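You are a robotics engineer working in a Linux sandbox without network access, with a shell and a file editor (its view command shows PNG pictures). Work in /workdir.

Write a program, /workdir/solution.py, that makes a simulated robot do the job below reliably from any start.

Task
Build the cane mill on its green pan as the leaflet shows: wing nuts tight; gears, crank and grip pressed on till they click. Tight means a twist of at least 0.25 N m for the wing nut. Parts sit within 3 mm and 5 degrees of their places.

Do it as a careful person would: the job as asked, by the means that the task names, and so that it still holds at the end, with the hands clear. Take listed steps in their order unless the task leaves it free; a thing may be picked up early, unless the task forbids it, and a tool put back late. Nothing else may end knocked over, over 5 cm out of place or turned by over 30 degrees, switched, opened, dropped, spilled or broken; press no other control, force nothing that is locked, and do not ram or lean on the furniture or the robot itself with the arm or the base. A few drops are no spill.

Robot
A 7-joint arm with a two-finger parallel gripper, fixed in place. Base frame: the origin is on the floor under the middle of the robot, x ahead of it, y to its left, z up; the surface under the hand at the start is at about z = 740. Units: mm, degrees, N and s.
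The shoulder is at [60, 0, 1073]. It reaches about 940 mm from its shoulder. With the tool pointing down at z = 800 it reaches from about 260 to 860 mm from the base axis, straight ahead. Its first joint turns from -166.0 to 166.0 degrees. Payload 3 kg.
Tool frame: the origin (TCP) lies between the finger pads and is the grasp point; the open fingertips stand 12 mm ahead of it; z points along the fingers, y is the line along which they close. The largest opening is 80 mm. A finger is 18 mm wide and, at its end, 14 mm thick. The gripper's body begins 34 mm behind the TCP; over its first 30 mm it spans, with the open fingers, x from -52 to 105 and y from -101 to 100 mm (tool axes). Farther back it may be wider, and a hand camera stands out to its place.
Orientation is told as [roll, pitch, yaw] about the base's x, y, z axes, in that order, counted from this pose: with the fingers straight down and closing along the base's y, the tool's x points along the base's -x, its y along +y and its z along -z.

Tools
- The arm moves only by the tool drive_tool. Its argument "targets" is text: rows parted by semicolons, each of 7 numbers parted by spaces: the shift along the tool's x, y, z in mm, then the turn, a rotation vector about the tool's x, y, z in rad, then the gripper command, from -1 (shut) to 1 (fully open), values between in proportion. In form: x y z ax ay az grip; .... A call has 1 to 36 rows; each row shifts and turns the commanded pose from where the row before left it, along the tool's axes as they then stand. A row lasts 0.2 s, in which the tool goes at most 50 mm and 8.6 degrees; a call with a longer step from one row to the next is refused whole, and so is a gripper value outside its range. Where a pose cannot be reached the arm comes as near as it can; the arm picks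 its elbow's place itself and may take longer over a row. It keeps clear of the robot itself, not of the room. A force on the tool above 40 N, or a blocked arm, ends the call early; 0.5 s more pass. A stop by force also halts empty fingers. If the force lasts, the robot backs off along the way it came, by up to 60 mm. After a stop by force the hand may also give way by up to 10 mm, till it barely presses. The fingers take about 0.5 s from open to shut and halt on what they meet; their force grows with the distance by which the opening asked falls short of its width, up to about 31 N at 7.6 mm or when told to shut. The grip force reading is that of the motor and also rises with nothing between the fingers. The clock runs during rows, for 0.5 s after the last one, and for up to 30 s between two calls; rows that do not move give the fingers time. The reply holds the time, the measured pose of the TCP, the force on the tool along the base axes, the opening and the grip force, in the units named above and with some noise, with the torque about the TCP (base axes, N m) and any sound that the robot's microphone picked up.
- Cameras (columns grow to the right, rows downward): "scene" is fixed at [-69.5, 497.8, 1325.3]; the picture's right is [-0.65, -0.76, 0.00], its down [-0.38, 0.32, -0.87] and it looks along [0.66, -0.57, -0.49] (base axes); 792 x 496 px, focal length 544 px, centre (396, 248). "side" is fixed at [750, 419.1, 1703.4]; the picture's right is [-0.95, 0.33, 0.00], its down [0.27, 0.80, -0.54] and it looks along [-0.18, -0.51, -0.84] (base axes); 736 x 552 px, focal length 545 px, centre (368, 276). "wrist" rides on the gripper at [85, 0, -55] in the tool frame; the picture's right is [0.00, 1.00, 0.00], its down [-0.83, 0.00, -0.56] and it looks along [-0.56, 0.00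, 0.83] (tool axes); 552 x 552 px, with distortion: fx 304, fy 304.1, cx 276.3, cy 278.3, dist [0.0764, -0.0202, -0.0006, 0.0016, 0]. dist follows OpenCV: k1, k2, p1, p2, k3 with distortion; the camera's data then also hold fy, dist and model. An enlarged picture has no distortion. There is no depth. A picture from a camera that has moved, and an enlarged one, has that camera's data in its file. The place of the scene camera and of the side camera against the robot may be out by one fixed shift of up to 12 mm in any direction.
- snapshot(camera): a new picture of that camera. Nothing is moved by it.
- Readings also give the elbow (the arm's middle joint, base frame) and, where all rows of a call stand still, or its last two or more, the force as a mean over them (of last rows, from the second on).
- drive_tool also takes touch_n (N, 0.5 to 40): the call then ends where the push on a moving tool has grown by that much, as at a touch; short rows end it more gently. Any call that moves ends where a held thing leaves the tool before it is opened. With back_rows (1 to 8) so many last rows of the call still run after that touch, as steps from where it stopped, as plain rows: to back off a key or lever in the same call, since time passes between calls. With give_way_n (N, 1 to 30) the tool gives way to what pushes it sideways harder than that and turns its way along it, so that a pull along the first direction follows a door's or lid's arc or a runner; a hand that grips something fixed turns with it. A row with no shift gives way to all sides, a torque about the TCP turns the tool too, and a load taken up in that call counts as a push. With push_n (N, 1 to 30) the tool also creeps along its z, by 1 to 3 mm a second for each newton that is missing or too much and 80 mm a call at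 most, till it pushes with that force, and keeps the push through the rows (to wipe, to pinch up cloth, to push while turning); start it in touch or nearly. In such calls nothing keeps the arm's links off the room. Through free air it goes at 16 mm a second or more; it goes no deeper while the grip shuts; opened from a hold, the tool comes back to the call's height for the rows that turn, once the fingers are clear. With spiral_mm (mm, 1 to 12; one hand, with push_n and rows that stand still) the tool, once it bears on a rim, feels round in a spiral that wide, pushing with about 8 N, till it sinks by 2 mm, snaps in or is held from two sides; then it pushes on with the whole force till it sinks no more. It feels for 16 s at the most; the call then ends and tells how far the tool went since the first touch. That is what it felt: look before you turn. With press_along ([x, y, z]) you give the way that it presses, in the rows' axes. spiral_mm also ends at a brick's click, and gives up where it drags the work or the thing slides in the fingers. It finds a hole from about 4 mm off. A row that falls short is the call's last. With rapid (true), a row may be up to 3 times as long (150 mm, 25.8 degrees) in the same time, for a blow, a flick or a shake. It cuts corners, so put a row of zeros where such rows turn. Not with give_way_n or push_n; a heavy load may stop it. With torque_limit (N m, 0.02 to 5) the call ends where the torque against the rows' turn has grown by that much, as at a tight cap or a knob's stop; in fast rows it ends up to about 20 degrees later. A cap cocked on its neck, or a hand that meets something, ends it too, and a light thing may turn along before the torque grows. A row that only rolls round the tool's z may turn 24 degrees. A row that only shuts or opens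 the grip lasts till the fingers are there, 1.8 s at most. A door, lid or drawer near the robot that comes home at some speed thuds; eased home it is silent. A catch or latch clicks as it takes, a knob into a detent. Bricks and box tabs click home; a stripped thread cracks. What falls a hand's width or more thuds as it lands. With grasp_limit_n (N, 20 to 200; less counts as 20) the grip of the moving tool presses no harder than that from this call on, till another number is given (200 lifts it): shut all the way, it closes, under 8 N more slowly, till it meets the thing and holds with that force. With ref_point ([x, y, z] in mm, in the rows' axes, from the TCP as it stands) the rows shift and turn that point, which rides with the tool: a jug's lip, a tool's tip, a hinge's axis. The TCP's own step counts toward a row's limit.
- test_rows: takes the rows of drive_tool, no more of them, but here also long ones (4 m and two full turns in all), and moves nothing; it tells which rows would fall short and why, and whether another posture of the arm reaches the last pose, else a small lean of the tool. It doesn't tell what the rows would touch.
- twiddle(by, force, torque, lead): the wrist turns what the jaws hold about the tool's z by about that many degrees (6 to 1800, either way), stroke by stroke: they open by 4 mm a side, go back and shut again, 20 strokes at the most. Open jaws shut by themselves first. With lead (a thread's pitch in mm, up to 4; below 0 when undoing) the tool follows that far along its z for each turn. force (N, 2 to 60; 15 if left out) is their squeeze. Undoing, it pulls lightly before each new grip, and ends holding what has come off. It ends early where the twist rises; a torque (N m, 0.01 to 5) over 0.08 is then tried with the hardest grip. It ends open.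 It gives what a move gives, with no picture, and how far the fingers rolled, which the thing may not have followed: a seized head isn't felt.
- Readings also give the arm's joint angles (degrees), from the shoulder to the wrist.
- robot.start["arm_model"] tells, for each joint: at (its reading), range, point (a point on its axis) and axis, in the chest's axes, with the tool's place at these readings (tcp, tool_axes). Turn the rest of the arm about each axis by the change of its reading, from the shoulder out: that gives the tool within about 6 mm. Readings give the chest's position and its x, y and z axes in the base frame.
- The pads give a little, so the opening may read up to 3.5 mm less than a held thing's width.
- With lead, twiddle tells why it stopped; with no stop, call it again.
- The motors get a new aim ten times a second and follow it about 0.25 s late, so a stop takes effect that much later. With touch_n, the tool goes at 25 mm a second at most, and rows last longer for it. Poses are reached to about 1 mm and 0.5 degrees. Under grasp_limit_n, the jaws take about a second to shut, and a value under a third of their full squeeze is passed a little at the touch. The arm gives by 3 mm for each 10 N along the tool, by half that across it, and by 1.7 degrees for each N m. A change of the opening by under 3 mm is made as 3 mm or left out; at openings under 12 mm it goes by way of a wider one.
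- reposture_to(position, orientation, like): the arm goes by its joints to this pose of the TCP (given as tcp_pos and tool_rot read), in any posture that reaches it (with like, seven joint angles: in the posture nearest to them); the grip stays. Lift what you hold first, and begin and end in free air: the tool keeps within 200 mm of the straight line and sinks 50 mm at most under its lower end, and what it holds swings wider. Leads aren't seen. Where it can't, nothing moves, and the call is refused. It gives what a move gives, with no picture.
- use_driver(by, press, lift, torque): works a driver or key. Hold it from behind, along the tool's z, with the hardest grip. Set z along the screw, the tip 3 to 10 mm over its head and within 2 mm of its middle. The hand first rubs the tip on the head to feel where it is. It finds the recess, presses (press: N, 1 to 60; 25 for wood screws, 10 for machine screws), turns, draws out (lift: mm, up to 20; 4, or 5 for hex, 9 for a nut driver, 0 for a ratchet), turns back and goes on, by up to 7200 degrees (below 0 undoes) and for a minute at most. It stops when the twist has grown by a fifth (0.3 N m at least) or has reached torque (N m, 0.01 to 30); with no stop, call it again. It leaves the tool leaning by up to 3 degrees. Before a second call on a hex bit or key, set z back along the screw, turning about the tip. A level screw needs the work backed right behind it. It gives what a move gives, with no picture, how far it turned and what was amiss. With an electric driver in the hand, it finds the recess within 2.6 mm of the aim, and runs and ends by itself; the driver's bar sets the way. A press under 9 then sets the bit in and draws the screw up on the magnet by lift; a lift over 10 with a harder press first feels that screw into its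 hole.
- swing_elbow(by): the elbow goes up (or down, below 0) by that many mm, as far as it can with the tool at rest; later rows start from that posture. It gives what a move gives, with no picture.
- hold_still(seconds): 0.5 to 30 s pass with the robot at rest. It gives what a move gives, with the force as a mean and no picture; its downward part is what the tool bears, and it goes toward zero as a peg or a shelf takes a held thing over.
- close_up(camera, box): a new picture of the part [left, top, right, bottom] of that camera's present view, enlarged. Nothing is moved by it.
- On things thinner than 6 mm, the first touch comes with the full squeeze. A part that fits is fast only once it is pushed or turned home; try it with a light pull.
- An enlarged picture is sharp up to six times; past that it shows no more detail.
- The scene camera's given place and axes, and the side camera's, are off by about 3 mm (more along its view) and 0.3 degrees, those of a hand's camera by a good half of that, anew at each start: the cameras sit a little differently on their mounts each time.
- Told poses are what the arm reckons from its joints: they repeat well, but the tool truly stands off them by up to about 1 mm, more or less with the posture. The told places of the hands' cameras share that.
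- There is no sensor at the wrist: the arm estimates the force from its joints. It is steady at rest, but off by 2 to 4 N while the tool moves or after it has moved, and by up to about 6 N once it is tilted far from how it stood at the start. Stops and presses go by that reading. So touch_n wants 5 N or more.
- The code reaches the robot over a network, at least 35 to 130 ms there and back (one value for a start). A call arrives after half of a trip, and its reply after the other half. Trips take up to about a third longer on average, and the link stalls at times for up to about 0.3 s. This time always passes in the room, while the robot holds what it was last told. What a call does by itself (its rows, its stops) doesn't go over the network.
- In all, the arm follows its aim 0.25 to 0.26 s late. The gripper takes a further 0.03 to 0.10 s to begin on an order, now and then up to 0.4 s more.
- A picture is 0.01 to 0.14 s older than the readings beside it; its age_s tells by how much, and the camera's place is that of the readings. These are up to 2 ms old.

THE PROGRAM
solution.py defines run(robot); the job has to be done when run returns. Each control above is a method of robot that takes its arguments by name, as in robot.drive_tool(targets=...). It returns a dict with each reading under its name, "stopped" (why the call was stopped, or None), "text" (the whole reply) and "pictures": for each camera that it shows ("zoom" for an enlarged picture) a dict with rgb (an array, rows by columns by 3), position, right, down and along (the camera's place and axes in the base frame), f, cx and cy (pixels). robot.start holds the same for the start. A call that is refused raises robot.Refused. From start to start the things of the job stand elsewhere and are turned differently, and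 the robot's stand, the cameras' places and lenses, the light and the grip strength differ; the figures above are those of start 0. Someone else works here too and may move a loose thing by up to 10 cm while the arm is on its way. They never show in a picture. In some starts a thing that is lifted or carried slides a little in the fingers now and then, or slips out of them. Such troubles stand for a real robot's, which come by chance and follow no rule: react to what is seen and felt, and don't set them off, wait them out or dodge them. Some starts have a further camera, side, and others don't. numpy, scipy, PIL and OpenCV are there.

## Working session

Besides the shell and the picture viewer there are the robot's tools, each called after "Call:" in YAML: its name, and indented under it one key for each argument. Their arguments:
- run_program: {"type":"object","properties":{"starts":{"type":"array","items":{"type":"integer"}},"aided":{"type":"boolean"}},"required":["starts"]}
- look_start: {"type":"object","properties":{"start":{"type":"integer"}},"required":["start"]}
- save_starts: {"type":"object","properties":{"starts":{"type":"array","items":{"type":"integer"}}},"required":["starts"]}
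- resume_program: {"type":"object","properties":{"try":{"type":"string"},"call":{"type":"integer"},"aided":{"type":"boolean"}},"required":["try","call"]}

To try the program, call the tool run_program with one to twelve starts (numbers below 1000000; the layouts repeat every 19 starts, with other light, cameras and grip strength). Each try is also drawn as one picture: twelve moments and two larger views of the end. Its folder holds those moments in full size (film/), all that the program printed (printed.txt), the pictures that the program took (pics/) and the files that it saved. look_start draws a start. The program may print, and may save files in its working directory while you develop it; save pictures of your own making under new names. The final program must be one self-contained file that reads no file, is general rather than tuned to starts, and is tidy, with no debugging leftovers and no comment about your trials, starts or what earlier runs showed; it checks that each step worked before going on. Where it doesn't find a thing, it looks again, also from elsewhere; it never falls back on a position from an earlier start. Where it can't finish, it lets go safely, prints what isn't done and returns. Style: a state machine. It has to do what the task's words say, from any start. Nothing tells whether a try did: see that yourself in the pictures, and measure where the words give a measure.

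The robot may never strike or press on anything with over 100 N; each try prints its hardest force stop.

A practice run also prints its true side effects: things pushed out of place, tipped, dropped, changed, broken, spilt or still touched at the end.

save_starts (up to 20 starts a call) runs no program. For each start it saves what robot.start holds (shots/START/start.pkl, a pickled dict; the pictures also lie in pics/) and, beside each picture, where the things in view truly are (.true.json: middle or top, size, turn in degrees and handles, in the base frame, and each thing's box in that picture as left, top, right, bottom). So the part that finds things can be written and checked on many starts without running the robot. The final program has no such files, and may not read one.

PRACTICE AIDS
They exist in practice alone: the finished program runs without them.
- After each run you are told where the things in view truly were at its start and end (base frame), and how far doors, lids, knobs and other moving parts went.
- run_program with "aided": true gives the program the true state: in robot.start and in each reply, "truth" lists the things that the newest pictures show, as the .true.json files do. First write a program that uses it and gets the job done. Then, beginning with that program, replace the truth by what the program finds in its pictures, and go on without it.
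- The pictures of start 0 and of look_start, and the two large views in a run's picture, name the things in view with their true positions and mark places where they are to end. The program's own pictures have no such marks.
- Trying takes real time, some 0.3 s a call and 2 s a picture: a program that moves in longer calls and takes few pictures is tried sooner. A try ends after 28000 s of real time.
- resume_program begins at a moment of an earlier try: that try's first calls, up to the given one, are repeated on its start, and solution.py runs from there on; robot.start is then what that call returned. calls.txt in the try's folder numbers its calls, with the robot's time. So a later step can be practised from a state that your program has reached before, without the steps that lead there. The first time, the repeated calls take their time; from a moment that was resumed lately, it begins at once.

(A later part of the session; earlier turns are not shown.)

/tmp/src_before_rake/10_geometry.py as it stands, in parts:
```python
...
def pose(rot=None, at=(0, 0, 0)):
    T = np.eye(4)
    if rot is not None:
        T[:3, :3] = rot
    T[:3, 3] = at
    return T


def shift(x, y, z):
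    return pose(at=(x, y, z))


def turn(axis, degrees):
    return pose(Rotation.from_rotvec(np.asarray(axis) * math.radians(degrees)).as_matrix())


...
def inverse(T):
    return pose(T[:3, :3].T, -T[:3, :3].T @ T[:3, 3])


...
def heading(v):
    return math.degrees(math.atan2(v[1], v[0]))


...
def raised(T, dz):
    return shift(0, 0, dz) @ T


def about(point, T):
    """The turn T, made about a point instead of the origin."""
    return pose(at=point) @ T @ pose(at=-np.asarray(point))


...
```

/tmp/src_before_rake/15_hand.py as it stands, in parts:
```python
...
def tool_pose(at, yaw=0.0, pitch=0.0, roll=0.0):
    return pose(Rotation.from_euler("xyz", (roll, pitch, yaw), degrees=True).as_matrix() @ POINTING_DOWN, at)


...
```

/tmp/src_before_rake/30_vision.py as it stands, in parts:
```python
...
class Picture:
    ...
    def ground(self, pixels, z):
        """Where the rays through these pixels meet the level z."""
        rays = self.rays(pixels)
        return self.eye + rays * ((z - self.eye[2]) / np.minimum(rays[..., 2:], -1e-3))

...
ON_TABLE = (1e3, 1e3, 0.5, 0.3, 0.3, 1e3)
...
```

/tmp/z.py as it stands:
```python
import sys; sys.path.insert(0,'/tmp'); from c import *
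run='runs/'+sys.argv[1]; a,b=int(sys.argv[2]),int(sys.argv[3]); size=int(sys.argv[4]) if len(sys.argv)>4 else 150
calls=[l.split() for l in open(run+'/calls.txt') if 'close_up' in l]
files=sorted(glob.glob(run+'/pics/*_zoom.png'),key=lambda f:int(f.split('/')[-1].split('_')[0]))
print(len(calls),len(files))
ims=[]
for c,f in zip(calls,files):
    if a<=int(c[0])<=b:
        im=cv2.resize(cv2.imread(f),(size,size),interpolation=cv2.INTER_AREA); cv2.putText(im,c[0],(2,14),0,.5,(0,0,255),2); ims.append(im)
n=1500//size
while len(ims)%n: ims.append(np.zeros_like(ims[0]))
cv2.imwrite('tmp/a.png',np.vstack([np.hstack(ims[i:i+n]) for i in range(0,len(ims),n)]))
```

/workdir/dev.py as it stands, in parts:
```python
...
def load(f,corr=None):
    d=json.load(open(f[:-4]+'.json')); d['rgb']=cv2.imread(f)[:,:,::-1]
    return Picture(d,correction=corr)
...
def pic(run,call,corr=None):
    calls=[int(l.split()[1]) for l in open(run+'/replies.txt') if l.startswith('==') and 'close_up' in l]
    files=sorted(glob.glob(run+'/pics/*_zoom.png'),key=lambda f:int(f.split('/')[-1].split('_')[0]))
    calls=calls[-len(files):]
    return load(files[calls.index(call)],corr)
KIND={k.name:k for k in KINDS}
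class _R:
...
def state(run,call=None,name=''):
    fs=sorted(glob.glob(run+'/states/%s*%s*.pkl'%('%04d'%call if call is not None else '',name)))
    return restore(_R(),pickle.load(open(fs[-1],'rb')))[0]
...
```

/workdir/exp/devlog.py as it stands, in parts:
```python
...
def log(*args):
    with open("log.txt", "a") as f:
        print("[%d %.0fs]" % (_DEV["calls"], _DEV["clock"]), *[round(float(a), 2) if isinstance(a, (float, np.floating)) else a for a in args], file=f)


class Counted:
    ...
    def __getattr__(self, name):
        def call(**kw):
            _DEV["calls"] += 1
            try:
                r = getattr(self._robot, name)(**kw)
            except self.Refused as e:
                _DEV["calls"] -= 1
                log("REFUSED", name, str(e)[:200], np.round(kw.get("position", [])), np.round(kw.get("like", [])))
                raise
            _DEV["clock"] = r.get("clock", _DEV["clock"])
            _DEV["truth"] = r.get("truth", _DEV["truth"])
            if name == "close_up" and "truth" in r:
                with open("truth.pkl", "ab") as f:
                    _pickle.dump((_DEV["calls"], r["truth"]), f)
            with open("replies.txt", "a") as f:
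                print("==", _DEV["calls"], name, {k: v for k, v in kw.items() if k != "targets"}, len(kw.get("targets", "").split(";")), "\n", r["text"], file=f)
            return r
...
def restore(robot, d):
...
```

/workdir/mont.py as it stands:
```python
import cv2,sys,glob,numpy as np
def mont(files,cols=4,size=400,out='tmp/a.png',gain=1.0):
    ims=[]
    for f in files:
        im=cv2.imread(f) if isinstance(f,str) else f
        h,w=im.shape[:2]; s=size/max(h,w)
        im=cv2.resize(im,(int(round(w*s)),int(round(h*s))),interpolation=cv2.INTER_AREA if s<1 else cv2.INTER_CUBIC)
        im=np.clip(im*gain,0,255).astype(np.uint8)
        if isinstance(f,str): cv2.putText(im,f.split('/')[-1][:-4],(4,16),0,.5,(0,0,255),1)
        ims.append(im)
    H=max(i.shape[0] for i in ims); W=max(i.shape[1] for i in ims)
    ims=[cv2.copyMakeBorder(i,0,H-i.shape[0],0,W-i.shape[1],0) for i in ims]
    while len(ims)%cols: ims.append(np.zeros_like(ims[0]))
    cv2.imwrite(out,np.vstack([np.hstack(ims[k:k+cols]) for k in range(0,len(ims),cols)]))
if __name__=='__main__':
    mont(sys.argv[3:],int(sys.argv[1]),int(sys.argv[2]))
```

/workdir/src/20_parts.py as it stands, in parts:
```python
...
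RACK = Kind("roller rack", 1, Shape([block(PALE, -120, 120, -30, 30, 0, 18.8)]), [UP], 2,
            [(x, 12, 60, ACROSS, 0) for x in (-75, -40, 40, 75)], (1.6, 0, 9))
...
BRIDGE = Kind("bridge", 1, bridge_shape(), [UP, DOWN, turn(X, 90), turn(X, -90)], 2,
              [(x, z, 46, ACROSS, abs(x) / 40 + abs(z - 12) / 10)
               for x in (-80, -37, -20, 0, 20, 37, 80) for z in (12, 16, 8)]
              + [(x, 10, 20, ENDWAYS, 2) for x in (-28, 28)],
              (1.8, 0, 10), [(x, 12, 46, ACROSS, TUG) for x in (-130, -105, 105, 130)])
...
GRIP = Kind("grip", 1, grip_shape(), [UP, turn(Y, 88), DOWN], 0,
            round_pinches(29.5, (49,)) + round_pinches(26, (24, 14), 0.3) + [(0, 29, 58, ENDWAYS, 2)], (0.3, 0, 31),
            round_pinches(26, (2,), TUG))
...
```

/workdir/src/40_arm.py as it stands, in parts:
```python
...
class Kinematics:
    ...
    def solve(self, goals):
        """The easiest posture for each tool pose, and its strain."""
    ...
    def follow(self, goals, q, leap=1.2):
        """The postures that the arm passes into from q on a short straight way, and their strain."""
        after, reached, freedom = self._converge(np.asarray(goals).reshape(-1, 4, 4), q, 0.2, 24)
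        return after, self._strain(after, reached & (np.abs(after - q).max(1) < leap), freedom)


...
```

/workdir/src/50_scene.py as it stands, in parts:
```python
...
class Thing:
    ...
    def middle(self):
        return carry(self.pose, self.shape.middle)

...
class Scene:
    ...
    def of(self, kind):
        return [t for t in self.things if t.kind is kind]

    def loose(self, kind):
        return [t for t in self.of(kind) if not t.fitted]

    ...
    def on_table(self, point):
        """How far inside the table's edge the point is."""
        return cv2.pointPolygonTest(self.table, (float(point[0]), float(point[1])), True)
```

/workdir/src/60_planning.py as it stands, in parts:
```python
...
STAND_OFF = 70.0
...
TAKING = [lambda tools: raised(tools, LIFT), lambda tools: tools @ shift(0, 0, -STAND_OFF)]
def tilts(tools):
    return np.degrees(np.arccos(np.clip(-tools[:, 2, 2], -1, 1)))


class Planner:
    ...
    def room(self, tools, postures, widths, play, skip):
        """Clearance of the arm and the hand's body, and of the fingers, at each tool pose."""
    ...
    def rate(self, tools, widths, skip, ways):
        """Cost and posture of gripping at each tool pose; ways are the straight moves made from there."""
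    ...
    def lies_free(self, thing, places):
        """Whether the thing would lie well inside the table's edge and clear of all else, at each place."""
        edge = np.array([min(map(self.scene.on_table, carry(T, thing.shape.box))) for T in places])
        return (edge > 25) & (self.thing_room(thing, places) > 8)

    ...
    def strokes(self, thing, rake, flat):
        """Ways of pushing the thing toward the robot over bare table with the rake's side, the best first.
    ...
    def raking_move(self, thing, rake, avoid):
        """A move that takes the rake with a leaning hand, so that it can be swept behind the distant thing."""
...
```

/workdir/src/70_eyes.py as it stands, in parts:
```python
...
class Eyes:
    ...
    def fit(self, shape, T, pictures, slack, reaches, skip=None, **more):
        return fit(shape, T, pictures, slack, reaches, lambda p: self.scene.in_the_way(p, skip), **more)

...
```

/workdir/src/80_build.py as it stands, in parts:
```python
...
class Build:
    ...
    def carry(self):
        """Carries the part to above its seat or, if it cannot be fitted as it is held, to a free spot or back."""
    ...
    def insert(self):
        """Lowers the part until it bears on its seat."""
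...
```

```bash
cd /workdir && python3 /tmp/z.py 059_start223 30 150; cat runs/059_start223/printed.txt; grep -n "grip\|rake" runs/060_start223/log.txt | head -40
```

```text
253 253
Looking again for: grip
Not done: grip
11:[13 9s]   recognise grip 0.55 0.55 [ 832. -433.  754.] 0.14
21:[25 29s]   recognise grip 0.55 0.55 [ 819. -442.  754.] 0.01
27:[35 47s]   recognise grip 1.37 0.87 [ 831. -438.  754.] 1.0
32:[46 63s] STATE choose grip
34:[51 84s]   confirm grip 0.92 0 [-0.6  0.7 -0.1] 0.06
35:[52 84s] STATE improvise grip
37:[52 84s] STATE approach grip
39:[58 100s]   confirm grip 0.91 0 [-0.2 -0.1 -0.1] 0.1
40:[58 100s] STATE grasp grip
43:[62 106s] STATE drag grip
45:[63 108s] STATE leave grip
46:[65 110s] STATE watch grip
47:[67 112s]   confirm grip 0.9 0 [-5.9 -0.  -0.1] 3.52
49:[67 112s] STATE begin_step grip
518:[691 1010s] STATE locate_seat grip
521:[693 1013s] STATE choose grip
523:[696 1017s]   confirm grip 0.91 0 [ 0.5 -0.7 -0.2] 0.18
524:[697 1017s] STATE improvise grip
526:[697 1017s] STATE approach grip
528:[702 1029s]   confirm grip 0.91 0 [-0.6  0.4 -0. ] 0.16
529:[702 1029s] STATE grasp grip
532:[706 1035s] STATE drag grip
534:[707 1040s] STATE leave grip
535:[709 1043s] STATE watch grip
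536:[711 1044s]   confirm grip 0.91 0 [-0.1  0.1 -0.3] 0.19
538:[711 1044s] STATE choose grip
539:[713 1046s]   confirm grip 0.91 0 [ 0.   0.1 -0.1] 0.19
541:[714 1046s] STATE approach grip
543:[718 1056s]   confirm grip 0.9 0 [-0.1 -0.1 -0.4] 0.69
544:[718 1056s] STATE grasp grip
547:[722 1062s] STATE lift grip
549:[724 1064s] STATE carry grip
554:[730 1075s] STATE align grip
557:[734 1078s] STATE insert grip
560:[736 1081s] STATE press grip
564:[739 1086s] STATE release grip
565:[741 1089s] STATE check grip
566:[742 1089s]   confirm grip 0.91 0 [0.5 1.2 0.1] 0.49
568:[742 1089s] STATE true_up grip
570:[742 1089s] STATE begin_step grip
```

View /workdir/tmp/a.png

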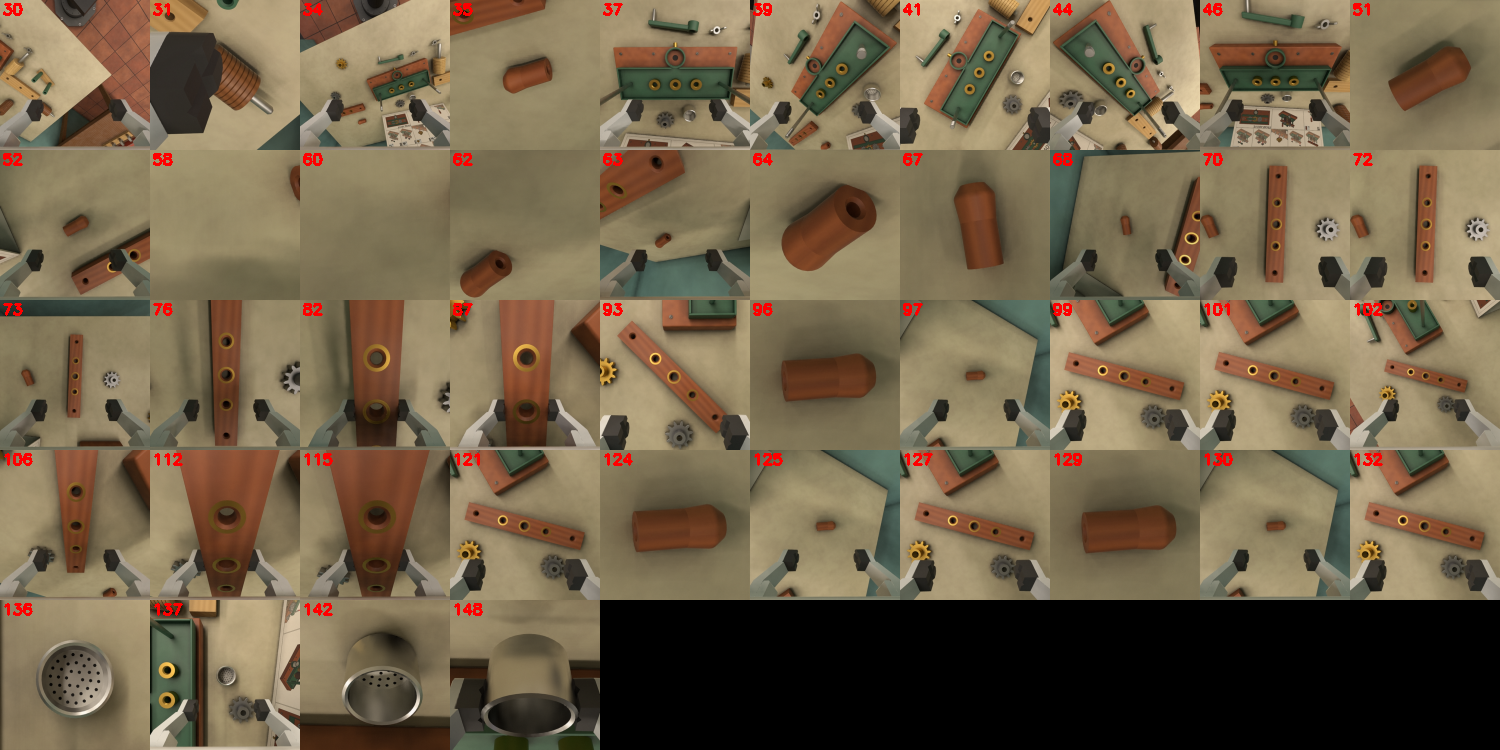

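```bash
cd /workdir && ls runs/060_start223/states | head -20; cat > /tmp/g1.py <<'EOF'
import sys; sys.path.insert(0,'/tmp'); from c import *
b=state('runs/060_start223',46,'choose')
sc=b.scene
for t in sc.things: print(t.kind.name,t.middle,round(heading(t.pose[:,0])))
print(sc.table[:,0].round().tolist())
g=sc.of(GRIP)[0]
run='runs/059_start223'
calls=[int(l.split()[0]) for l in open(run+'/calls.txt') if 'close_up' in l]
files=sorted(glob.glob(run+'/pics/*_zoom.png'),key=lambda f:int(f.split('/')[-1].split('_')[0]))
P=lambda c:load(files[calls.index(c)],b.arm.correction)
p=P(96)
T,e=max((fit(g.shape,shift(878,-514,sc.floor)@turn(Z,y)@GRIP.rests[1],[p],ON_TABLE,(5,3,1.5)) for y in range(0,360,15)),key=lambda f:f[1])
print(T,e,carry(T,g.shape.middle))
g.pose=T
br=sc.of(BRIDGE)[0]
p=P(99)
T2,e=max((fit(br.shape,shift(*p.ground(np.array(p.rgb.shape[:2][::-1])/2,760)[:2],sc.floor)@turn(Z,y)@BRIDGE.rests[0],[p],ON_TABLE,(12,5,3,1.5)) for y in range(0,180,5)),key=lambda f:f[1])
print(T2,e)
pickle.dump((T,T2),open('tmp/g223.pkl','wb'))
print('on table',sc.on_table(g.middle))
for name,rake in (('bridge',br),('rack',sc.of(RACK)[0])):
    t0=time.time(); m=b.planner.raking_move(g,rake,[]); print(name,m and m.cost,time.time()-t0)
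br.pose=T2
t0=time.time(); m=b.planner.raking_move(g,br,[]); print('moved bridge',m and m.cost,time.time()-t0)
EOF
python3 /tmp/g1.py; sed -n 100,135p runs/059_start223/calls.txt | tr '\n' ';'
```

```text
0000_find_mill.pkl
0004_survey.pkl
0046_begin_step.pkl
0046_choose.pkl
0052_approach.pkl
0052_improvise.pkl
0058_grasp.pkl
0062_drag.pkl
0063_leave.pkl
0065_watch.pkl
0067_begin_step.pkl
0067_choose.pkl
0067_locate_seat.pkl
0072_approach.pkl
0075_grasp.pkl
0079_lift.pkl
0081_carry.pkl
0085_align.pkl
0089_insert.pkl
0091_release.pkl
base [ 602.85 -100.69  827.71] -90
leaflet [946.96 -88.74 870.16] -96
sleeve [554.72 322.77 793.94] 14
crank [ 461.94 -103.7   751.97] -98
sleeve [535.9  244.71 794.3 ] 18
side roller [848.51 216.36 809.43] -177
roller rack [692.05 209.84 748.93] 89
drive roller [562.45 124.8  766.84] 5
peg board [544.87 283.07 753.56] 76
steel gear [ 782.35 -137.29  752.32] 1
strainer [743.87 -55.13 755.69] 3
wing nut [472.54 124.08 750.94] 103
wing nut [486.49  15.33 750.95] 101
bridge [ 704.19 -519.88  749.64] 88
brass gear [ 396.35 -362.56  753.78] 8
steel gear [ 566.44 -505.67  752.31] 12
side roller [718.97 428.68 766.85] -108
grip [ 828.88 -439.76  754.04] -91
[[1131.0, -572.0], [1120.0, 535.0], [1104.0, 551.0], [278.0, 542.0], [276.0, 542.0], [266.0, 529.0], [265.0, 526.0], [265.0, 497.0], [262.0, 60.0], [267.0, -721.0], [268.0, -726.0], [279.0, -742.0], [320.0, -747.0], [1034.0, -750.0], [1117.0, -662.0]]
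[[   0.01    0.93    0.37  868.14]
 [  -0.03    0.37   -0.93 -486.12]
 [  -1.      0.      0.04  752.85]
 [   0.      0.      0.      1.  ]] 0.8577106067047603 [ 878.78 -513.07  753.9 ]
[[  -0.71   -0.71    0.    555.41]
 [   0.71   -0.71    0.   -373.25]
 [   0.      0.      1.    739.75]
 [   0.      0.      0.      1.  ]] 0.8192587792098899
on table 236.0983386630706
bridge None 7.873236179351807
rack None 2.3654348850250244
moved bridge None 1.4658198356628418
100 180.2 s drive_tool;101 180.2 s close_up;102 180.3 s close_up;103 183.9 s drive_tool;104 185.0 s reposture_to;105 185.7 s drive_tool;106 185.8 s close_up;107 186.8 s drive_tool;108 189.0 s drive_tool;109 190.3 s drive_tool;110 191.8 s drive_tool;111 194.0 s drive_tool;112 194.1 s close_up;113 195.2 s drive_tool;114 195.9 s drive_tool;115 196.0 s close_up;116 196.8 s drive_tool;117 198.3 s drive_tool;118 199.7 s drive_tool;119 200.9 s drive_tool;120 204.0 s drive_tool;121 204.1 s close_up;122 209.4 s drive_tool;123 210.5 s reposture_to;124 210.5 s close_up;125 210.6 s close_up;126 219.2 s drive_tool;127 219.2 s close_up;128 251.5 s drive_tool;129 251.6 s close_up;130 251.6 s close_up;131 260.1 s drive_tool;132 260.2 s close_up;133 292.5 s drive_tool;134 293.9 s reposture_to;135 295.0 s drive_tool;
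```

```bash
cd /workdir && cat src/40_arm.py; sed -n '/^class Kinematics/,$p' src/10_geometry.py; cat > /tmp/g2.py <<'EOF'
import sys; sys.path.insert(0,'/tmp'); from c import *
b=state('runs/060_start223',46,'choose')
sc,pl=b.scene,b.planner
g=sc.of(GRIP)[0]; br=sc.of(BRIDGE)[0]
g.pose,br.pose=pickle.load(open('tmp/g223.pkl','rb'))
for rake in (br,sc.of(RACK)[0]):
    grasps, widths, _ = rake.kind.grasps
    tools = rake.pose @ grasps
    apt = ((np.abs(tilts(tools) - 40) < 20) & (np.abs(tools[:, 2, 1]) < 0.1) & (grasps[:, 0, 2] * grasps[:, 0, 3] < -10))
    cost,post=pl.rate(tools[apt],widths[apt],rake,TAKING)
    print(rake.kind.name,apt.sum(),np.isfinite(cost).sum())
    for G,T,c in zip(grasps[apt],tools[apt],cost): print('  ',G[:3,3],tilts(T[None]),c)
    lying=rake.pose
    frame = shift(*carry(lying, rake.shape.middle)[:2], sc.floor) @ turn(Z, heading(lying[:, 0]))
    st=pl.strokes(g,rake,inverse(frame)@lying)
    holds = inverse(frame) @ lying @ grasps[apt]
    holds = np.where(holds[:, :1, 2:3] > 0, holds, turn(Z, 180) @ holds)
    for frames,out in st:
        cost,_=pl.rate(frames[0]@holds,widths[apt],rake,[lambda t:raised(t,STAND_OFF)])
        print(len(frames),out[:3,3],np.isfinite(cost).sum(),np.linalg.norm((frames[0]@holds)[:,:2,3],axis=1).min())
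EOF
python3 /tmp/g2.py
```

```text
# ---------------------------------------------------------------- the arm

class Kinematics:
    """The arm's joints, worked for many poses at once."""

    def __init__(self, start):
        model = start["arm_model"]
        chest = pose(np.array(start["chest axes"], float).T, start["chest position"])
        self.rest = np.radians(model["at"])
        self.low, self.high = np.radians(model["range"]).T
        self.points = carry(chest, model["point"])
        self.axes = unit(np.array(model["axis"]) @ chest[:3, :3].T)
        self.tool = chest @ pose(np.array(model["tool_axes"]).T, model["tcp"])

    def forward(self, q):
        """The points and axes of the joints, and the tool's pose."""
        R, p = np.tile(np.eye(3), (len(q), 1, 1)), np.zeros((len(q), 3))
        points, axes = [], []
        for point, axis, by in zip(self.points, self.axes, (q - self.rest).T):
            points.append(R @ point + p)
            axes.append(R @ axis)
            K = np.cross(np.eye(3), axis)
            R = R @ (np.eye(3) + np.sin(by)[:, None, None] * K + (1 - np.cos(by))[:, None, None] * (K @ K))
            p = points[-1] - R @ point
        T = np.tile(np.eye(4), (len(q), 1, 1))
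        T[:, :3, :3], T[:, :3, 3] = R @ self.tool[:3, :3], R @ self.tool[:3, 3] + p
        return np.stack(points, 1), np.stack(axes, 1), T

    def _converge(self, goals, q, pull, rounds=40):
        """Joint angles near q for the goals, whether they reach them, and how freely the tool moves there."""
        q, lever = q.copy(), 200.0
        middle, half = (self.low + self.high)[:6] / 2, (self.high - self.low)[:6] / 2
        for i in range(rounds):
            points, axes, T = self.forward(q)
            pointing = T[:, :3, 2]
            error = np.hstack([goals[:, :3, 3] - T[:, :3, 3], lever * (goals[:, :3, 2] - pointing)])
            J = np.concatenate([np.cross(axes, T[:, None, :3, 3] - points),
                                lever * np.cross(axes, pointing[:, None])], 2)[:, :6]
            normal = J @ J.transpose(0, 2, 1)
            drift = -0.4 * ((q[:, :6] - middle) / half) ** 9 - q[:, :6] * (0, 0, 0.3, 0, 0.05, 0)
            drift *= pull * (i < rounds - 10)
            left = error - np.einsum("nij,ni->nj", J, drift)
            damping = (20 + 0.1 * np.sum(error ** 2, 1))[:, None, None] * np.eye(6)
            step = drift + np.linalg.solve(normal + damping, J @ left[..., None])[..., 0]
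            q[:, :6] = np.clip(q[:, :6] + np.clip(step, -0.3, 0.3), self.low[:6], self.high[:6])
        roll = np.arctan2(np.sum(goals[:, :3, 0] * T[:, :3, 1], 1), np.sum(goals[:, :3, 0] * T[:, :3, 0], 1))
        centre = (self.low[6] + self.high[6]) / 2
        q[:, 6] = centre + (q[:, 6] + roll - centre + np.pi) % (2 * np.pi) - np.pi
        return q, np.linalg.norm(error, axis=1) < 1.0, np.sqrt(np.abs(np.linalg.eigvalsh(normal)[:, 1]))

    def _strain(self, q, reached, freedom):
        """How awkward each posture is; infinite where it is of no use."""
        margin = np.degrees(np.minimum(q - self.low, self.high - q)).min(1)
        strain = (np.abs(q[:, 2]) + 0.3 * np.abs(q[:, 4]) + np.maximum(0, 20 - margin) / 10
                  + np.maximum(0, 70 - freedom) / 25)
        return np.where(reached & (margin > 4) & (q[:, 3] > math.radians(31)), strain, np.inf)

    def solve(self, goals):
        """The easiest posture for each tool pose, and its strain."""
        goals = np.asarray(goals).reshape(-1, 4, 4)
        seeds = np.radians([[0, 20, 0, 105, 0, 55, 0], [-20, 20, 30, 105, 70, 60, 0], [20, 20, -30, 105, -70, 60, 0]])
        q = np.tile(seeds, (len(goals), 1))
        q[:, 0] += np.repeat(np.arctan2(goals[:, 1, 3], goals[:, 0, 3] - self.points[0, 0]), len(seeds))
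        q, reached, freedom = self._converge(np.repeat(goals, len(seeds), 0), q, 1.0)
        strain = self._strain(q, reached, freedom).reshape(len(goals), -1)
        best = strain.argmin(1)
        return q[np.arange(len(goals)) * len(seeds) + best], strain.min(1)

    @staticmethod
    def track(postures, coarseness=1):
        """The postures passed on the way through the given ones, in steps that move the hand only a little."""
        track = [postures[0][None]]
        for a, b in zip(postures[:-1], postures[1:]):
            count = int(np.abs((b - a) * (900, 900, 600, 600, 400, 400, 330)).sum() / (20 * coarseness)) + 2
            track.append(a + np.linspace(0, 1, count)[1:, None] * (b - a))
        return np.vstack(track)

    def follow(self, goals, q, leap=1.2):
        """The postures that the arm passes into from q on a short straight way, and their strain."""
        after, reached, freedom = self._converge(np.asarray(goals).reshape(-1, 4, 4), q, 0.2, 24)
        return after, self._strain(after, reached & (np.abs(after - q).max(1) < leap), freedom)


class Arm:
    """The robot's controls, worked in poses, and what it last read."""

    def __init__(self, robot):
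        self.robot = robot
        self.kinematics = Kinematics(robot.start)
        self.correction = np.eye(4)
        self.asked, self.sounds = OPEN, ""
        self._read(robot.start)
        self.lens = robot.start["pictures"]["wrist"]
        self.mount = inverse(self.tool) @ Picture(self.lens).told

    def _read(self, reply, aim=None):
        self.reply, self.stopped = reply, reply.get("stopped")
        self.tool = tool_pose(reply["tcp_pos"], *reply["tool_rot"][::-1])
        self.posture = np.radians(reply["joint angles"])
        self.opening = reply["grip_width"]
        self.sounds += f" {reply.get('heard', '')}"
        self.force, self.torque = np.array(reply["contact_force"]), np.array(reply["ft_torque"])
        distance, degrees = (np.inf, np.inf) if aim is None or self.stopped else gap(aim, self.tool)
        self.aim = aim if distance < 1.3 and degrees < 0.8 else self.tool
        return distance < 4 and degrees < 2

    @property
    def clicked(self):
        """Whether something has clicked home, and not popped off again, since the sounds were cleared."""
        return self.sounds.rfind("snap") > self.sounds.rfind("pop")

    def drive(self, poses, **options):
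        """Runs one row for each pose; tells whether the tool got to the last."""
        steps = [unscrew(inverse(a) @ b) for a, b in zip([self.aim] + poses[:-1], poses)]
        rows = "; ".join(" ".join(f"{v:.4f}" for v in (*step, self.asked / 40 - 1)) for step in steps)
        return self._read(self.robot.drive_tool(targets=rows, **options), poses[-1])

    def line(self, goal, speed=150.0, **options):
        """Moves the tool straight to the goal (speed in mm/s); tells whether it got there."""
        distance, degrees = gap(self.aim, goal)
        count = int(max(distance / (0.2 * speed), degrees / 8)) + 1
        start, spin = self.aim, unscrew(inverse(self.aim) @ goal)[3:]
        poses = [pose((start @ screw(np.r_[0, 0, 0, t * spin]))[:3, :3], (1 - t) * start[:3, 3] + t * goal[:3, 3])
                 for t in np.arange(1, count + 1) / count]
        return all(self.drive(poses[i:i + 36], **options) for i in range(0, count, 36))

    def roll(self, degrees, pace=20.0, sink=0.0, **options):
        """Turns the tool about its own axis (pace in degrees a row); tells whether it got all the way."""
        count = math.ceil(abs(degrees) / pace)
        return self.drive([self.aim @ turn(Z, t * degrees) @ shift(0, 0, t * sink)
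                            for t in np.arange(1, count + 1) / count], **options)

    def stay(self, rows=2, **options):
        return self.drive([self.aim] * rows, **options)

    def grip(self, opening):
        self.asked = float(np.clip(opening, 0, OPEN))
        self.stay(1)

    def repose(self, goal, posture):
        """Takes the tool along the way on which the joints turn evenly to the posture; tells whether it got there."""
        fine, way = self.kinematics.forward(self.kinematics.track([self.posture, posture], 0.3))[2], [self.aim]
        for T, following in zip(fine, [*fine[1:], goal]):
            distance, degrees = gap(way[-1], following)
            if distance > 44 or degrees > 8:
                way.append(T)
        way.append(goal)
        arrived = all(self.drive(way[i:i + 36]) for i in range(1, len(way), 36))
        if self.stopped or arrived and np.abs(self.posture - posture).max() < math.radians(10):
            return arrived
        log("  posture", arrived, np.degrees(self.posture), np.degrees(posture), gap(self.tool, goal))
        angles = Rotation.from_matrix(goal[:3, :3] @ POINTING_DOWN).as_euler("xyz", degrees=True)
        try:
            return self._read(self.robot.reposture_to(position=goal[:3, 3].tolist(), orientation=angles.tolist(),
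                                                      like=np.degrees(posture).tolist()), goal)
        except self.robot.Refused:
            return arrived

    def photo(self, points=None):
        """A picture from the hand's camera: all it sees, or enlarged around the points.

        The camera's place is reckoned from the tool's, so that what is seen and where the hand goes agree.
        """
        size = self.lens["rgb"].shape[0]
        corner, side = np.zeros(2), size
        if points is not None:
            local = carry(inverse(self.tool @ self.mount), points)
            flat = np.clip(local[:, :2] / np.maximum(local[:, 2:], 5), -1, 1)
            spread = np.sum(flat ** 2, 1, keepdims=True)
            flat *= 1 + self.lens["dist"][0] * spread + self.lens["dist"][1] * spread ** 2
            pixels = np.clip(flat * self.lens["f"] + (self.lens["cx"], self.lens["cy"]), 0, size)
            side = int(np.clip(np.ptp(pixels, axis=0).max() * 1.15 + 24, size / 6, size))
            corner = np.clip((pixels.min(0) + pixels.max(0) - side) / 2, 0, size - side)
        reply = self.robot.close_up(camera="wrist", box=[int(v) for v in (*corner, *(corner + side))])
        data = dict(reply["pictures"]["zoom"], position=(self.tool @ self.mount)[:3, 3])
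        return Picture(data, self.tool, self.opening, self.correction)
bridge 50 17
   [-82.12   0.    14.12] [45.] inf
   [-81.83   0.    14.38] [37.5] inf
   [-81.5   0.   14.6] [30.] inf
   [-81.15   0.    14.77] [22.5] inf
   [-81.15   0.    14.77] [22.5] inf
   [-81.5   0.   14.6] [30.] inf
   [-82.38   0.    17.83] [52.5] inf
   [-82.12   0.    18.12] [45.] inf
   [-81.83   0.    18.38] [37.5] inf
   [-81.5   0.   18.6] [30.] inf
   [-81.15   0.    18.77] [22.5] inf
   [-81.15   0.    18.77] [22.5] inf
   [-81.5   0.   18.6] [30.] inf
   [-81.83   0.    10.38] [37.5] inf
   [-81.5   0.   10.6] [30.] inf
   [-81.15   0.    10.77] [22.5] inf
   [-81.15   0.    10.77] [22.5] inf
   [-38.15   0.    14.77] [22.5] 0.7818972067004043
   [-38.5   0.   14.6] [30.] inf
   [-38.15   0.    18.77] [22.5] 0.378770877640955
   [-38.15   0.    18.77] [22.5] 0.3799663049592414
   [-38.5   0.   18.6] [30.] inf
   [-38.15   0.    10.77] [22.5] inf
   [-21.5   0.   14.6] [30.] 1.1546184565033029
   [-21.5   0.   18.6] [30.] 0.750291059949668
   [21.5  0.  14.6] [30.] inf
   [21.5  0.  18.6] [30.] inf
   [38.15  0.   14.77] [22.5] 2.4487580191610934
   [38.5  0.  14.6] [30.] 2.7159590088397794
   [38.15  0.   18.77] [22.5] 2.0647344740867384
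   [38.5  0.  18.6] [30.] 2.3178254396657207
   [38.15 -0.   18.77] [22.5] 2.0646544566281277
   [38.15  0.   10.77] [22.5] inf
   [81.15  0.   14.77] [22.5] 1.8430751045321587
   [81.5  0.  14.6] [30.] 2.637931744929542
   [82.12 -0.   14.12] [45.] inf
   [81.83 -0.   14.38] [37.5] inf
   [81.5 -0.  14.6] [30.] inf
   [81.15 -0.   14.77] [22.5] 1.8431339951713053
   [81.15  0.   18.77] [22.5] 1.079402615150184
   [81.5  0.  18.6] [30.] 1.8629101547326072
   [82.38 -0.   17.83] [52.5] inf
   [82.12 -0.   18.12] [45.] inf
   [81.83 -0.   18.38] [37.5] inf
   [81.5 -0.  18.6] [30.] 2.5169986846809618
   [81.15 -0.   18.77] [22.5] 1.0794492290752402
   [81.15  0.   10.77] [22.5] inf
   [81.83 -0.   10.38] [37.5] inf
   [81.5 -0.  10.6] [30.] inf
   [81.15 -0.   10.77] [22.5] inf
11 [ 734.09 -364.16  752.85] 0 1061.1618251000173
11 [ 715.55 -356.82  752.85] 0 1064.9261387112701
11 [ 671.93 -424.96  752.85] 0 1064.9261387112701
11 [ 687.59 -394.59  752.85] 0 1031.3030983366782
11 [ 708.28 -367.41  752.85] 0 995.8075438103097
11 [ 740.33 -332.29  752.85] 0 1031.3030983366782
11 [ 682.39 -443.1   752.85] 0 995.8075438103097
11 [ 698.1  -415.07  752.85] 0 960.1738011225282
11 [ 671.78 -473.42  752.85] 0 1031.3030983366782
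11 [ 733.38 -344.23  752.85] 0 960.1738011225282
11 [ 718.44 -390.21  752.85] 0 926.9710445138057
11 [ 801.17 -344.63  752.85] 0 1061.1618251000173
11 [ 666.6  -505.12  752.85] 0 1064.9261387112701
11 [ 742.78 -369.25  752.85] 4 895.4429644679007
11 [ 762.12 -325.76  752.85] 0 926.9710445138057
11 [ 696.04 -525.4   752.85] 0 887.0327788529535
11 [ 770.4  -352.84  752.85] 0 867.1585899387326
9 [ 788.81 -347.17  752.85] 0 995.8075438103097
11 [ 793.64 -312.56  752.85] 4 895.4429644679007
11 [ 705.87 -558.12  752.85] 0 863.4123295156759
10 [ 837.74 -308.7   752.85] 0 926.9710445138057
11 [ 826.96 -305.04  752.85] 0 867.1585899387326
11 [ 694.45 -585.27  752.85] 0 887.0327788529535
7 [ 827.64 -373.16  752.85] 0 960.1738011225282
10 [ 869.01 -306.12  752.85] 4 895.4429644679007
11 [ 714.3  -613.93  752.85] 0 863.4123295156759
11 [ 903.82 -289.33  752.85] 0 867.1585899387326
4 [ 829.32 -515.46  752.85] 0 863.4123295156759
roller rack 28 2
   [-77.12   0.    14.12] [44.89] inf
   [-76.83   0.    14.38] [37.39] inf
   [-76.5   0.   14.6] [29.89] inf
   [-76.15   0.    14.77] [22.39] inf
   [-76.15   0.    14.77] [22.39] inf
   [-76.5   0.   14.6] [29.89] inf
   [-76.83   0.    14.38] [37.39] inf
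   [-77.12   0.    14.12] [44.89] inf
   [-42.12   0.    14.12] [44.89] inf
   [-41.83   0.    14.38] [37.39] inf
   [-41.5   0.   14.6] [29.89] inf
   [-41.15   0.    14.77] [22.39] inf
   [-41.15   0.    14.77] [22.39] inf
   [-41.5   0.   14.6] [29.89] inf
   [41.15  0.   14.77] [22.61] 0.6068013505099616
   [41.5  0.  14.6] [30.11] inf
   [42.12 -0.   14.12] [45.11] inf
   [41.83 -0.   14.38] [37.61] inf
   [41.5 -0.  14.6] [30.11] inf
   [41.15 -0.   14.77] [22.61] inf
   [76.15  0.   14.77] [22.61] 1.7363601165511717
   [76.5  0.  14.6] [30.11] inf
   [76.83  0.   14.38] [37.61] inf
   [77.12  0.   14.12] [45.11] inf
   [77.12 -0.   14.12] [45.11] inf
   [76.83 -0.   14.38] [37.61] inf
   [76.5 -0.  14.6] [30.11] inf
   [76.15 -0.   14.77] [22.61] inf
11 [ 715.34 -392.73  752.85] 0 1037.260918540254
11 [ 734.09 -364.16  752.85] 0 1068.359823621396
11 [ 715.55 -356.82  752.85] 0 1072.1241791715165
11 [ 671.93 -424.96  752.85] 0 1072.1241791715165
11 [ 687.59 -394.59  752.85] 0 1044.189174340833
11 [ 738.23 -416.32  752.85] 0 974.4903312124785
11 [ 754.91 -388.86  752.85] 0 1006.0696265805857
11 [ 708.28 -367.41  752.85] 0 1014.2027784837585
11 [ 776.1  -364.72  752.85] 0 1037.260918540254
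11 [ 682.39 -443.1   752.85] 0 1014.2027784837585
11 [ 698.1  -415.07  752.85] 0 983.7003406798867
10 [ 716.02 -435.37  752.85] 0 1006.0696265805857
11 [ 733.38 -344.23  752.85] 0 983.7003406798867
11 [ 718.44 -390.21  752.85] 0 955.0142863591651
11 [ 692.04 -491.47  752.85] 0 943.8992657692675
11 [ 801.17 -344.63  752.85] 0 1068.359823621396
10 [ 736.46 -458.78  752.85] 0 943.8992657692675
10 [ 753.11 -347.67  752.85] 0 1044.189174340833
10 [ 709.99 -465.64  752.85] 0 974.4903312124785
11 [ 666.6  -505.12  752.85] 0 1072.1241791715165
10 [ 689.83 -462.01  752.85] 0 1044.189174340833
10 [ 688.14 -485.24  752.85] 0 1006.0696265805857
11 [ 742.78 -369.25  752.85] 0 927.1891531542503
9 [ 710.7  -457.57  752.85] 0 1037.260918540254
11 [ 762.12 -325.76  752.85] 0 955.0142863591651
11 [ 671.01 -519.89  752.85] 0 974.4903312124785
11 [ 719.57 -509.88  752.85] 0 897.870031179528
11 [ 770.4  -352.84  752.85] 2 901.5509734350013
9 [ 788.81 -347.17  752.85] 0 1014.2027784837585
11 [ 793.64 -312.56  752.85] 0 927.1891531542503
7 [ 755.57 -444.53  752.85] 0 1068.359823621396
10 [ 698.69 -546.86  752.85] 0 943.8992657692675
11 [ 705.87 -558.12  752.85] 0 897.870031179528
11 [ 826.96 -305.04  752.85] 2 901.5509734350013
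7 [ 827.64 -373.16  752.85] 0 983.7003406798867
6 [ 851.25 -387.55  752.85] 0 955.0142863591651
8 [ 760.45 -575.58  752.85] 0 897.870031179528
4 [ 868.43 -426.12  752.85] 0 927.1891531542503
```

```bash
cd /workdir && cat > /tmp/g3.py <<'EOF'
import sys; sys.path.insert(0,'/tmp'); from c import *
b=state('runs/060_start223',46,'choose')
sc,pl=b.scene,b.planner
g=sc.of(GRIP)[0]; br=sc.of(BRIDGE)[0]
g.pose,br.pose=pickle.load(open('tmp/g223.pkl','rb'))
k=pl.kinematics
print(np.degrees(k.low),np.degrees(k.high),k.points[0],k.points[1])
az=-30
for pitch in (0,15,22,30,37,45,52,60,70):
    row=[]
    for yaw in (0,60,90,120,150,180,-150,-120,-90,-60):
        rs=np.arange(760,1010,5)
        T=np.array([turn(Z,az)@shift(r,0,758)@turn(Y,-pitch)@tool_pose((0,0,0),yaw) for r in rs])
        c=k.solve(T)[1]
        row.append(rs[np.isfinite(c)].max(initial=0))
    print(pitch,T[0,:3,2],row)
EOF
python3 /tmp/g3.py
```

```text
[-164.  -99. -164.    6. -164.  -33. -209.] [164.  99. 164. 174. 164. 179. 119.] [  59.9     0.09 1073.  ] [  59.9     0.09 1073.  ]
0 [ 0.  0. -1.] [np.int64(845), np.int64(845), np.int64(845), np.int64(845), np.int64(845), np.int64(845), np.int64(0), np.int64(0), np.int64(845), np.int64(845)]
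15 [ 0.22 -0.13 -0.97] [np.int64(895), np.int64(895), np.int64(895), np.int64(895), np.int64(895), np.int64(895), np.int64(0), np.int64(760), np.int64(895), np.int64(895)]
22 [ 0.32 -0.19 -0.93] [np.int64(910), np.int64(910), np.int64(910), np.int64(910), np.int64(910), np.int64(910), np.int64(0), np.int64(835), np.int64(910), np.int64(910)]
30 [ 0.43 -0.25 -0.87] [np.int64(925), np.int64(925), np.int64(925), np.int64(925), np.int64(925), np.int64(925), np.int64(790), np.int64(895), np.int64(925), np.int64(925)]
37 [ 0.52 -0.3  -0.8 ] [np.int64(935), np.int64(935), np.int64(935), np.int64(935), np.int64(935), np.int64(935), np.int64(855), np.int64(925), np.int64(935), np.int64(935)]
45 [ 0.61 -0.35 -0.71] [np.int64(940), np.int64(940), np.int64(940), np.int64(940), np.int64(940), np.int64(940), np.int64(900), np.int64(940), np.int64(940), np.int64(940)]
52 [ 0.68 -0.39 -0.62] [np.int64(940), np.int64(940), np.int64(940), np.int64(940), np.int64(940), np.int64(940), np.int64(920), np.int64(940), np.int64(940), np.int64(940)]
60 [ 0.75 -0.43 -0.5 ] [np.int64(930), np.int64(930), np.int64(930), np.int64(930), np.int64(930), np.int64(930), np.int64(925), np.int64(930), np.int64(930), np.int64(930)]
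70 [ 0.81 -0.47 -0.34] [np.int64(910), np.int64(910), np.int64(910), np.int64(910), np.int64(910), np.int64(910), np.int64(0), np.int64(0), np.int64(910), np.int64(910)]
```

```bash
cd /workdir && cat > /tmp/g4.py <<'EOF'
import sys; sys.path.insert(0,'/tmp'); from c import *
b=state('runs/060_start223',46,'choose')
sc,pl=b.scene,b.planner
g=sc.of(GRIP)[0]; rake=sc.of(BRIDGE)[0]
g.pose,rake.pose=pickle.load(open('tmp/g223.pkl','rb'))
grasps, widths, _ = rake.kind.grasps
tools = rake.pose @ grasps
apt = ((np.abs(tilts(tools) - 40) < 20) & (np.abs(tools[:, 2, 1]) < 0.1) & (grasps[:, 0, 2] * grasps[:, 0, 3] < -10))&(grasps[:,0,3]>60)
lying=rake.pose
frame = shift(*carry(lying, rake.shape.middle)[:2], sc.floor) @ turn(Z, heading(lying[:, 0]))
st=pl.strokes(g,rake,inverse(frame)@lying)
holds = inverse(frame) @ lying @ grasps[apt]
holds = np.where(holds[:, :1, 2:3] > 0, holds, turn(Z, 180) @ holds)
for n in (15,16):
    frames,out=st[n]
    T=frames[0]@holds
    q,c=pl.kinematics.solve(T)
    c2=pl.kinematics.follow(raised(T,STAND_OFF),q)[1]
    body,fing=pl.room(T,q,widths[apt],8,rake)
    print(frames[0][:3,3],heading(frames[0][:,0]),heading(g.middle))
    for row in zip(T,tilts(T),c,c2,body,fing): print(row[0][:3,3],row[0][:3,2],row[0][2,0].round(1),np.round(row[1:],1))
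EOF
python3 /tmp/g4.py
```

```text
[ 867.62 -392.9   742.71] -60.27850374921833 -30.27850374921832
[ 827.39 -322.42  757.53] [ 0.19 -0.33 -0.92] 0.4 [22.5  1.   0.6  0.   0. ]
[ 827.21 -322.12  757.35] [ 0.25 -0.43 -0.87] 0.5 [30.   0.5  0.2  0.   0. ]
[ 826.91 -321.58  756.87] [ 0.35 -0.61 -0.71] -0.7 [ 45.    0.5   0.5 -27.5   0. ]
[ 827.05 -321.83  757.13] [ 0.3  -0.53 -0.79] -0.6 [ 37.5   0.4   0.3 -13.7   0. ]
[ 827.21 -322.12  757.35] [ 0.25 -0.43 -0.87] -0.5 [30.   0.5  0.2  0.   0. ]
[ 827.39 -322.42  757.53] [ 0.19 -0.33 -0.92] -0.4 [22.5  1.   0.6  0.   0. ]
[ 827.39 -322.42  761.53] [ 0.19 -0.33 -0.92] 0.4 [22.5  1.   0.6  0.   0. ]
[ 827.21 -322.12  761.35] [ 0.25 -0.43 -0.87] 0.5 [30.   0.5  0.2  0.   0. ]
[ 826.78 -321.35  760.58] [ 0.39 -0.69 -0.61] -0.8 [ 52.5   1.3   1.  -37.    0. ]
[ 826.91 -321.58  760.87] [ 0.35 -0.61 -0.71] -0.7 [ 45.    0.5   0.5 -28.    0. ]
[ 827.05 -321.83  761.13] [ 0.3  -0.53 -0.79] -0.6 [ 37.5   0.4   0.3 -13.4   0. ]
[ 827.21 -322.12  761.35] [ 0.25 -0.43 -0.87] -0.5 [30.   0.5  0.2  0.   0. ]
[ 827.39 -322.42  761.53] [ 0.19 -0.33 -0.92] -0.4 [22.5  1.   0.6  0.   0. ]
[ 827.39 -322.42  753.53] [ 0.19 -0.33 -0.92] 0.4 [22.5  1.1  0.6  0.   0. ]
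[ 827.05 -321.83  753.13] [ 0.3  -0.53 -0.79] -0.6 [ 37.5   0.4   0.4 -15.6  -0.1]
[ 827.21 -322.12  753.35] [ 0.25 -0.43 -0.87] -0.5 [30.   0.5  0.2 -0.2 -0. ]
[ 827.39 -322.42  753.53] [ 0.19 -0.33 -0.92] -0.4 [22.5  1.1  0.6  0.   0. ]
[ 759.53 -554.74  742.71] -10.278503749218322 -30.27850374921832
[ 679.68 -540.26  757.53] [ 0.38 -0.07 -0.92] 0.4 [22.5  inf  inf 30.   4.2]
[ 679.34 -540.19  757.35] [ 0.49 -0.09 -0.87] 0.5 [30.   inf  inf 24.6  4. ]
[ 678.73 -540.08  756.87] [ 0.7  -0.13 -0.71] -0.7 [ 45.    0.5   0.5 -26.7   4.1]
[ 679.02 -540.14  757.13] [ 0.6  -0.11 -0.79] -0.6 [ 37.5   0.4   0.4 -11.6   3.9]
[ 679.34 -540.19  757.35] [ 0.49 -0.09 -0.87] -0.5 [30.   0.3  0.2  0.   4. ]
[ 679.68 -540.26  757.53] [ 0.38 -0.07 -0.92] -0.4 [22.5  0.4  0.2  0.   4.2]
[ 679.68 -540.26  761.53] [ 0.38 -0.07 -0.92] 0.4 [22.5  inf  inf 30.   8.2]
[ 679.34 -540.19  761.35] [ 0.49 -0.09 -0.87] 0.5 [30.   inf  inf 27.5  8. ]
[ 678.47 -540.04  760.58] [ 0.78 -0.14 -0.61] -0.8 [ 52.5   0.7   0.6 -37.    7.9]
[ 678.73 -540.08  760.87] [ 0.7  -0.13 -0.71] -0.7 [ 45.    0.5   0.5 -22.7   8.1]
[ 679.02 -540.14  761.13] [ 0.6  -0.11 -0.79] -0.6 [37.5  0.4  0.4 -7.6  7.9]
[ 679.34 -540.19  761.35] [ 0.49 -0.09 -0.87] -0.5 [30.   0.3  0.2  0.   8. ]
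[ 679.68 -540.26  761.53] [ 0.38 -0.07 -0.92] -0.4 [22.5  0.4  0.1  0.   8.2]
[ 679.68 -540.26  753.53] [ 0.38 -0.07 -0.92] 0.4 [22.5  inf  inf 29.8  0.2]
[ 679.02 -540.14  753.13] [ 0.6  -0.11 -0.79] -0.6 [ 37.5   0.4   0.4 -15.6  -0.1]
[ 679.34 -540.19  753.35] [ 0.49 -0.09 -0.87] -0.5 [30.   0.3  0.2 -0.2 -0. ]
[ 679.68 -540.26  753.53] [ 0.38 -0.07 -0.92] -0.4 [22.5  0.4  0.2  0.   0.2]
```

```bash
cd /workdir && grep -l "  rake " runs/*/log.txt | tr '\n' ' '; echo; ls runs/*/log.txt | wc -l; cat > /tmp/g5.py <<'EOF'
import sys; sys.path.insert(0,'/tmp'); from c import *
import re
rows=[]
for d in sorted(glob.glob('runs/0[3-6]*_start*')):
    try: L=open(d+'/log.txt').read()
    except: continue
    if 'STATE find_mill' not in L[:200]: continue
    ev=re.findall(r'left (\w[\w ]*?) \[\s*([-\d.]+)\s+([-\d.]+)',L)
    rows.append((d,ev))
print(len(rows),sum(bool(e) for d,e in rows))
for d,e in rows:
    for k,x,y in e:
        r=math.hypot(float(x),float(y))
        if r>800: print(d,k,round(r))
EOF
python3 /tmp/g5.py
```

```text
runs/038_start63/log.txt runs/039_start88/log.txt 
194
123 21
runs/043_start99 wing nut 844
runs/044_start106 bridge 934
runs/044_start106 bridge 911
runs/045_start125 sleeve 820
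runs/045_start182 bridge 854
runs/053_start204 bridge 875
```

```bash
cd /workdir && cat > /tmp/g6.py <<'EOF'
import sys; sys.path.insert(0,'/tmp'); from c import *
def cases():
    rng=np.random.default_rng(1); out=[]; seen=set()
    for d in sorted(glob.glob('runs/0[456]*_start*'),reverse=True):
        n=int(d.split('start')[1])
        if not glob.glob(d+'/states/0000*'): continue
        for f in sorted(glob.glob(d+'/states/*_approach.pkl')):
            s=pickle.load(open(f,'rb'))
            if s['thing'] is None: continue
            name,v=s['things'][s['thing']]
            m=carry(v['pose'],KIND[name].shape.middle); r=np.linalg.norm(m[:2])
            if r>830 and name not in('roller rack',) and (n,name) not in seen:
                seen.add((n,name)); a=heading(m)+rng.uniform(-35,35)
                out.append((f,carry(turn(Z,a),95*X),rng.uniform(0,360)))
    return out
def make(c):
    f,d,yaw=c
    b=restore(_R(),pickle.load(open(f,'rb')))[0]; t=b.thing
    t.pose=pose(at=d)@about(t.middle,turn(Z,yaw if t.shape.radius<70 else 0))@t.pose
    return b,t
from dev import _R
if __name__=='__main__':
    try: C=pickle.load(open('tmp/rakecases.pkl','rb'))
    except FileNotFoundError:
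        C=[]
        for c in cases():
            b,t=make(c)
            if b.planner.lies_free(t,[t.pose])[0] and np.linalg.norm(t.middle[:2])>935: C.append(c)
        pickle.dump(C,open('tmp/rakecases.pkl','wb')); print(len(C)); sys.exit()
    ok=0;n=0
    for i,c in list(enumerate(C))[int(sys.argv[1])::2][:24]:
        b,t=make(c); sc=b.scene; t0=time.time()
        res=[bool(b.planner.raking_move(t,r,[])) for r in sc.loose(BRIDGE)+sc.of(RACK) if r is not t]
        print(i,c[0][5:18],t.kind.name,round(np.linalg.norm(t.middle[:2])),res,'%.0fs'%(time.time()-t0),flush=True); ok+=any(res); n+=1
    print('ok',ok,'of',n)
EOF
python3 /tmp/g6.py; (python3 /tmp/g6.py 0 > tmp/r0.txt & python3 /tmp/g6.py 1 > tmp/r1.txt; wait); cat tmp/r0.txt tmp/r1.txt
```

```text
67
0 060_start230/ drive roller 946 [True, False] 11s
2 053_start204/ grip 1032 [False, False] 2s
4 053_start201/ side roller 1042 [False, False] 3s
6 053_start188/ side roller 1020 [True, False] 2s
8 053_start185/ bridge 969 [False] 1s
10 053_start183/ brass gear 1018 [False] 2s
12 053_start173/ drive roller 938 [True, False] 2s
14 048_start140/ strainer 1003 [False, True] 2s
16 048_start139/ bridge 976 [False] 1s
18 048_start135/ drive roller 946 [True, False] 3s
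20 048_start131/ side roller 1020 [False, False] 3s
22 048_start129/ side roller 965 [False, True] 1s
24 046_start126/ side roller 1040 [False, False] 3s
26 046_start123/ side roller 966 [True, True] 3s
28 046_start122/ side roller 955 [False, True] 3s
30 046_start120/ strainer 990 [False, False] 2s
32 046_start117/ crank 961 [False] 0s
34 046_start115/ side roller 969 [False, False] 1s
36 045_start182/ bridge 1015 [False] 1s
38 045_start144/ bridge 1026 [False] 1s
40 045_start125/ bridge 1029 [False] 2s
42 045_start106/ bridge 1015 [False] 1s
44 044_start112/ side roller 1022 [True, False] 3s
46 044_start109/ grip 1028 [False] 1s
ok 9 of 24
1 060_start223/ grip 1024 [False, False] 11s
3 053_start201/ bridge 1027 [False] 1s
5 053_start199/ side roller 981 [True, True] 3s
7 053_start185/ grip 1032 [False, False] 2s
9 053_start183/ side roller 1042 [False, False] 3s
11 053_start180/ side roller 982 [True, True] 3s
13 052_start166/ grip 1024 [False, False] 2s
15 048_start139/ strainer 984 [False, False] 1s
17 048_start136/ crank 954 [False] 0s
19 048_start134/ side roller 976 [True, True] 3s
21 048_start130/ drive roller 946 [False, False] 1s
23 048_start128/ grip 1022 [False] 1s
25 046_start126/ brass gear 1011 [False] 1s
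27 046_start122/ drive roller 942 [True, True] 4s
29 046_start121/ strainer 1002 [False, True] 2s
31 046_start117/ side roller 1007 [False, False] 2s
33 046_start116/ drive roller 946 [True, False] 2s
35 046_start114/ bridge 939 [False] 1s
37 045_start182/ side roller 1047 [False, False] 3s
39 045_start144/ side roller 1041 [False, False] 3s
41 045_start125/ side roller 1047 [False, False] 3s
43 045_start106/ side roller 1038 [False, False] 2s
45 044_start110/ side roller 967 [False, True] 1s
47 044_start107/ side roller 1042 [False, False] 2s
ok 7 of 24
```

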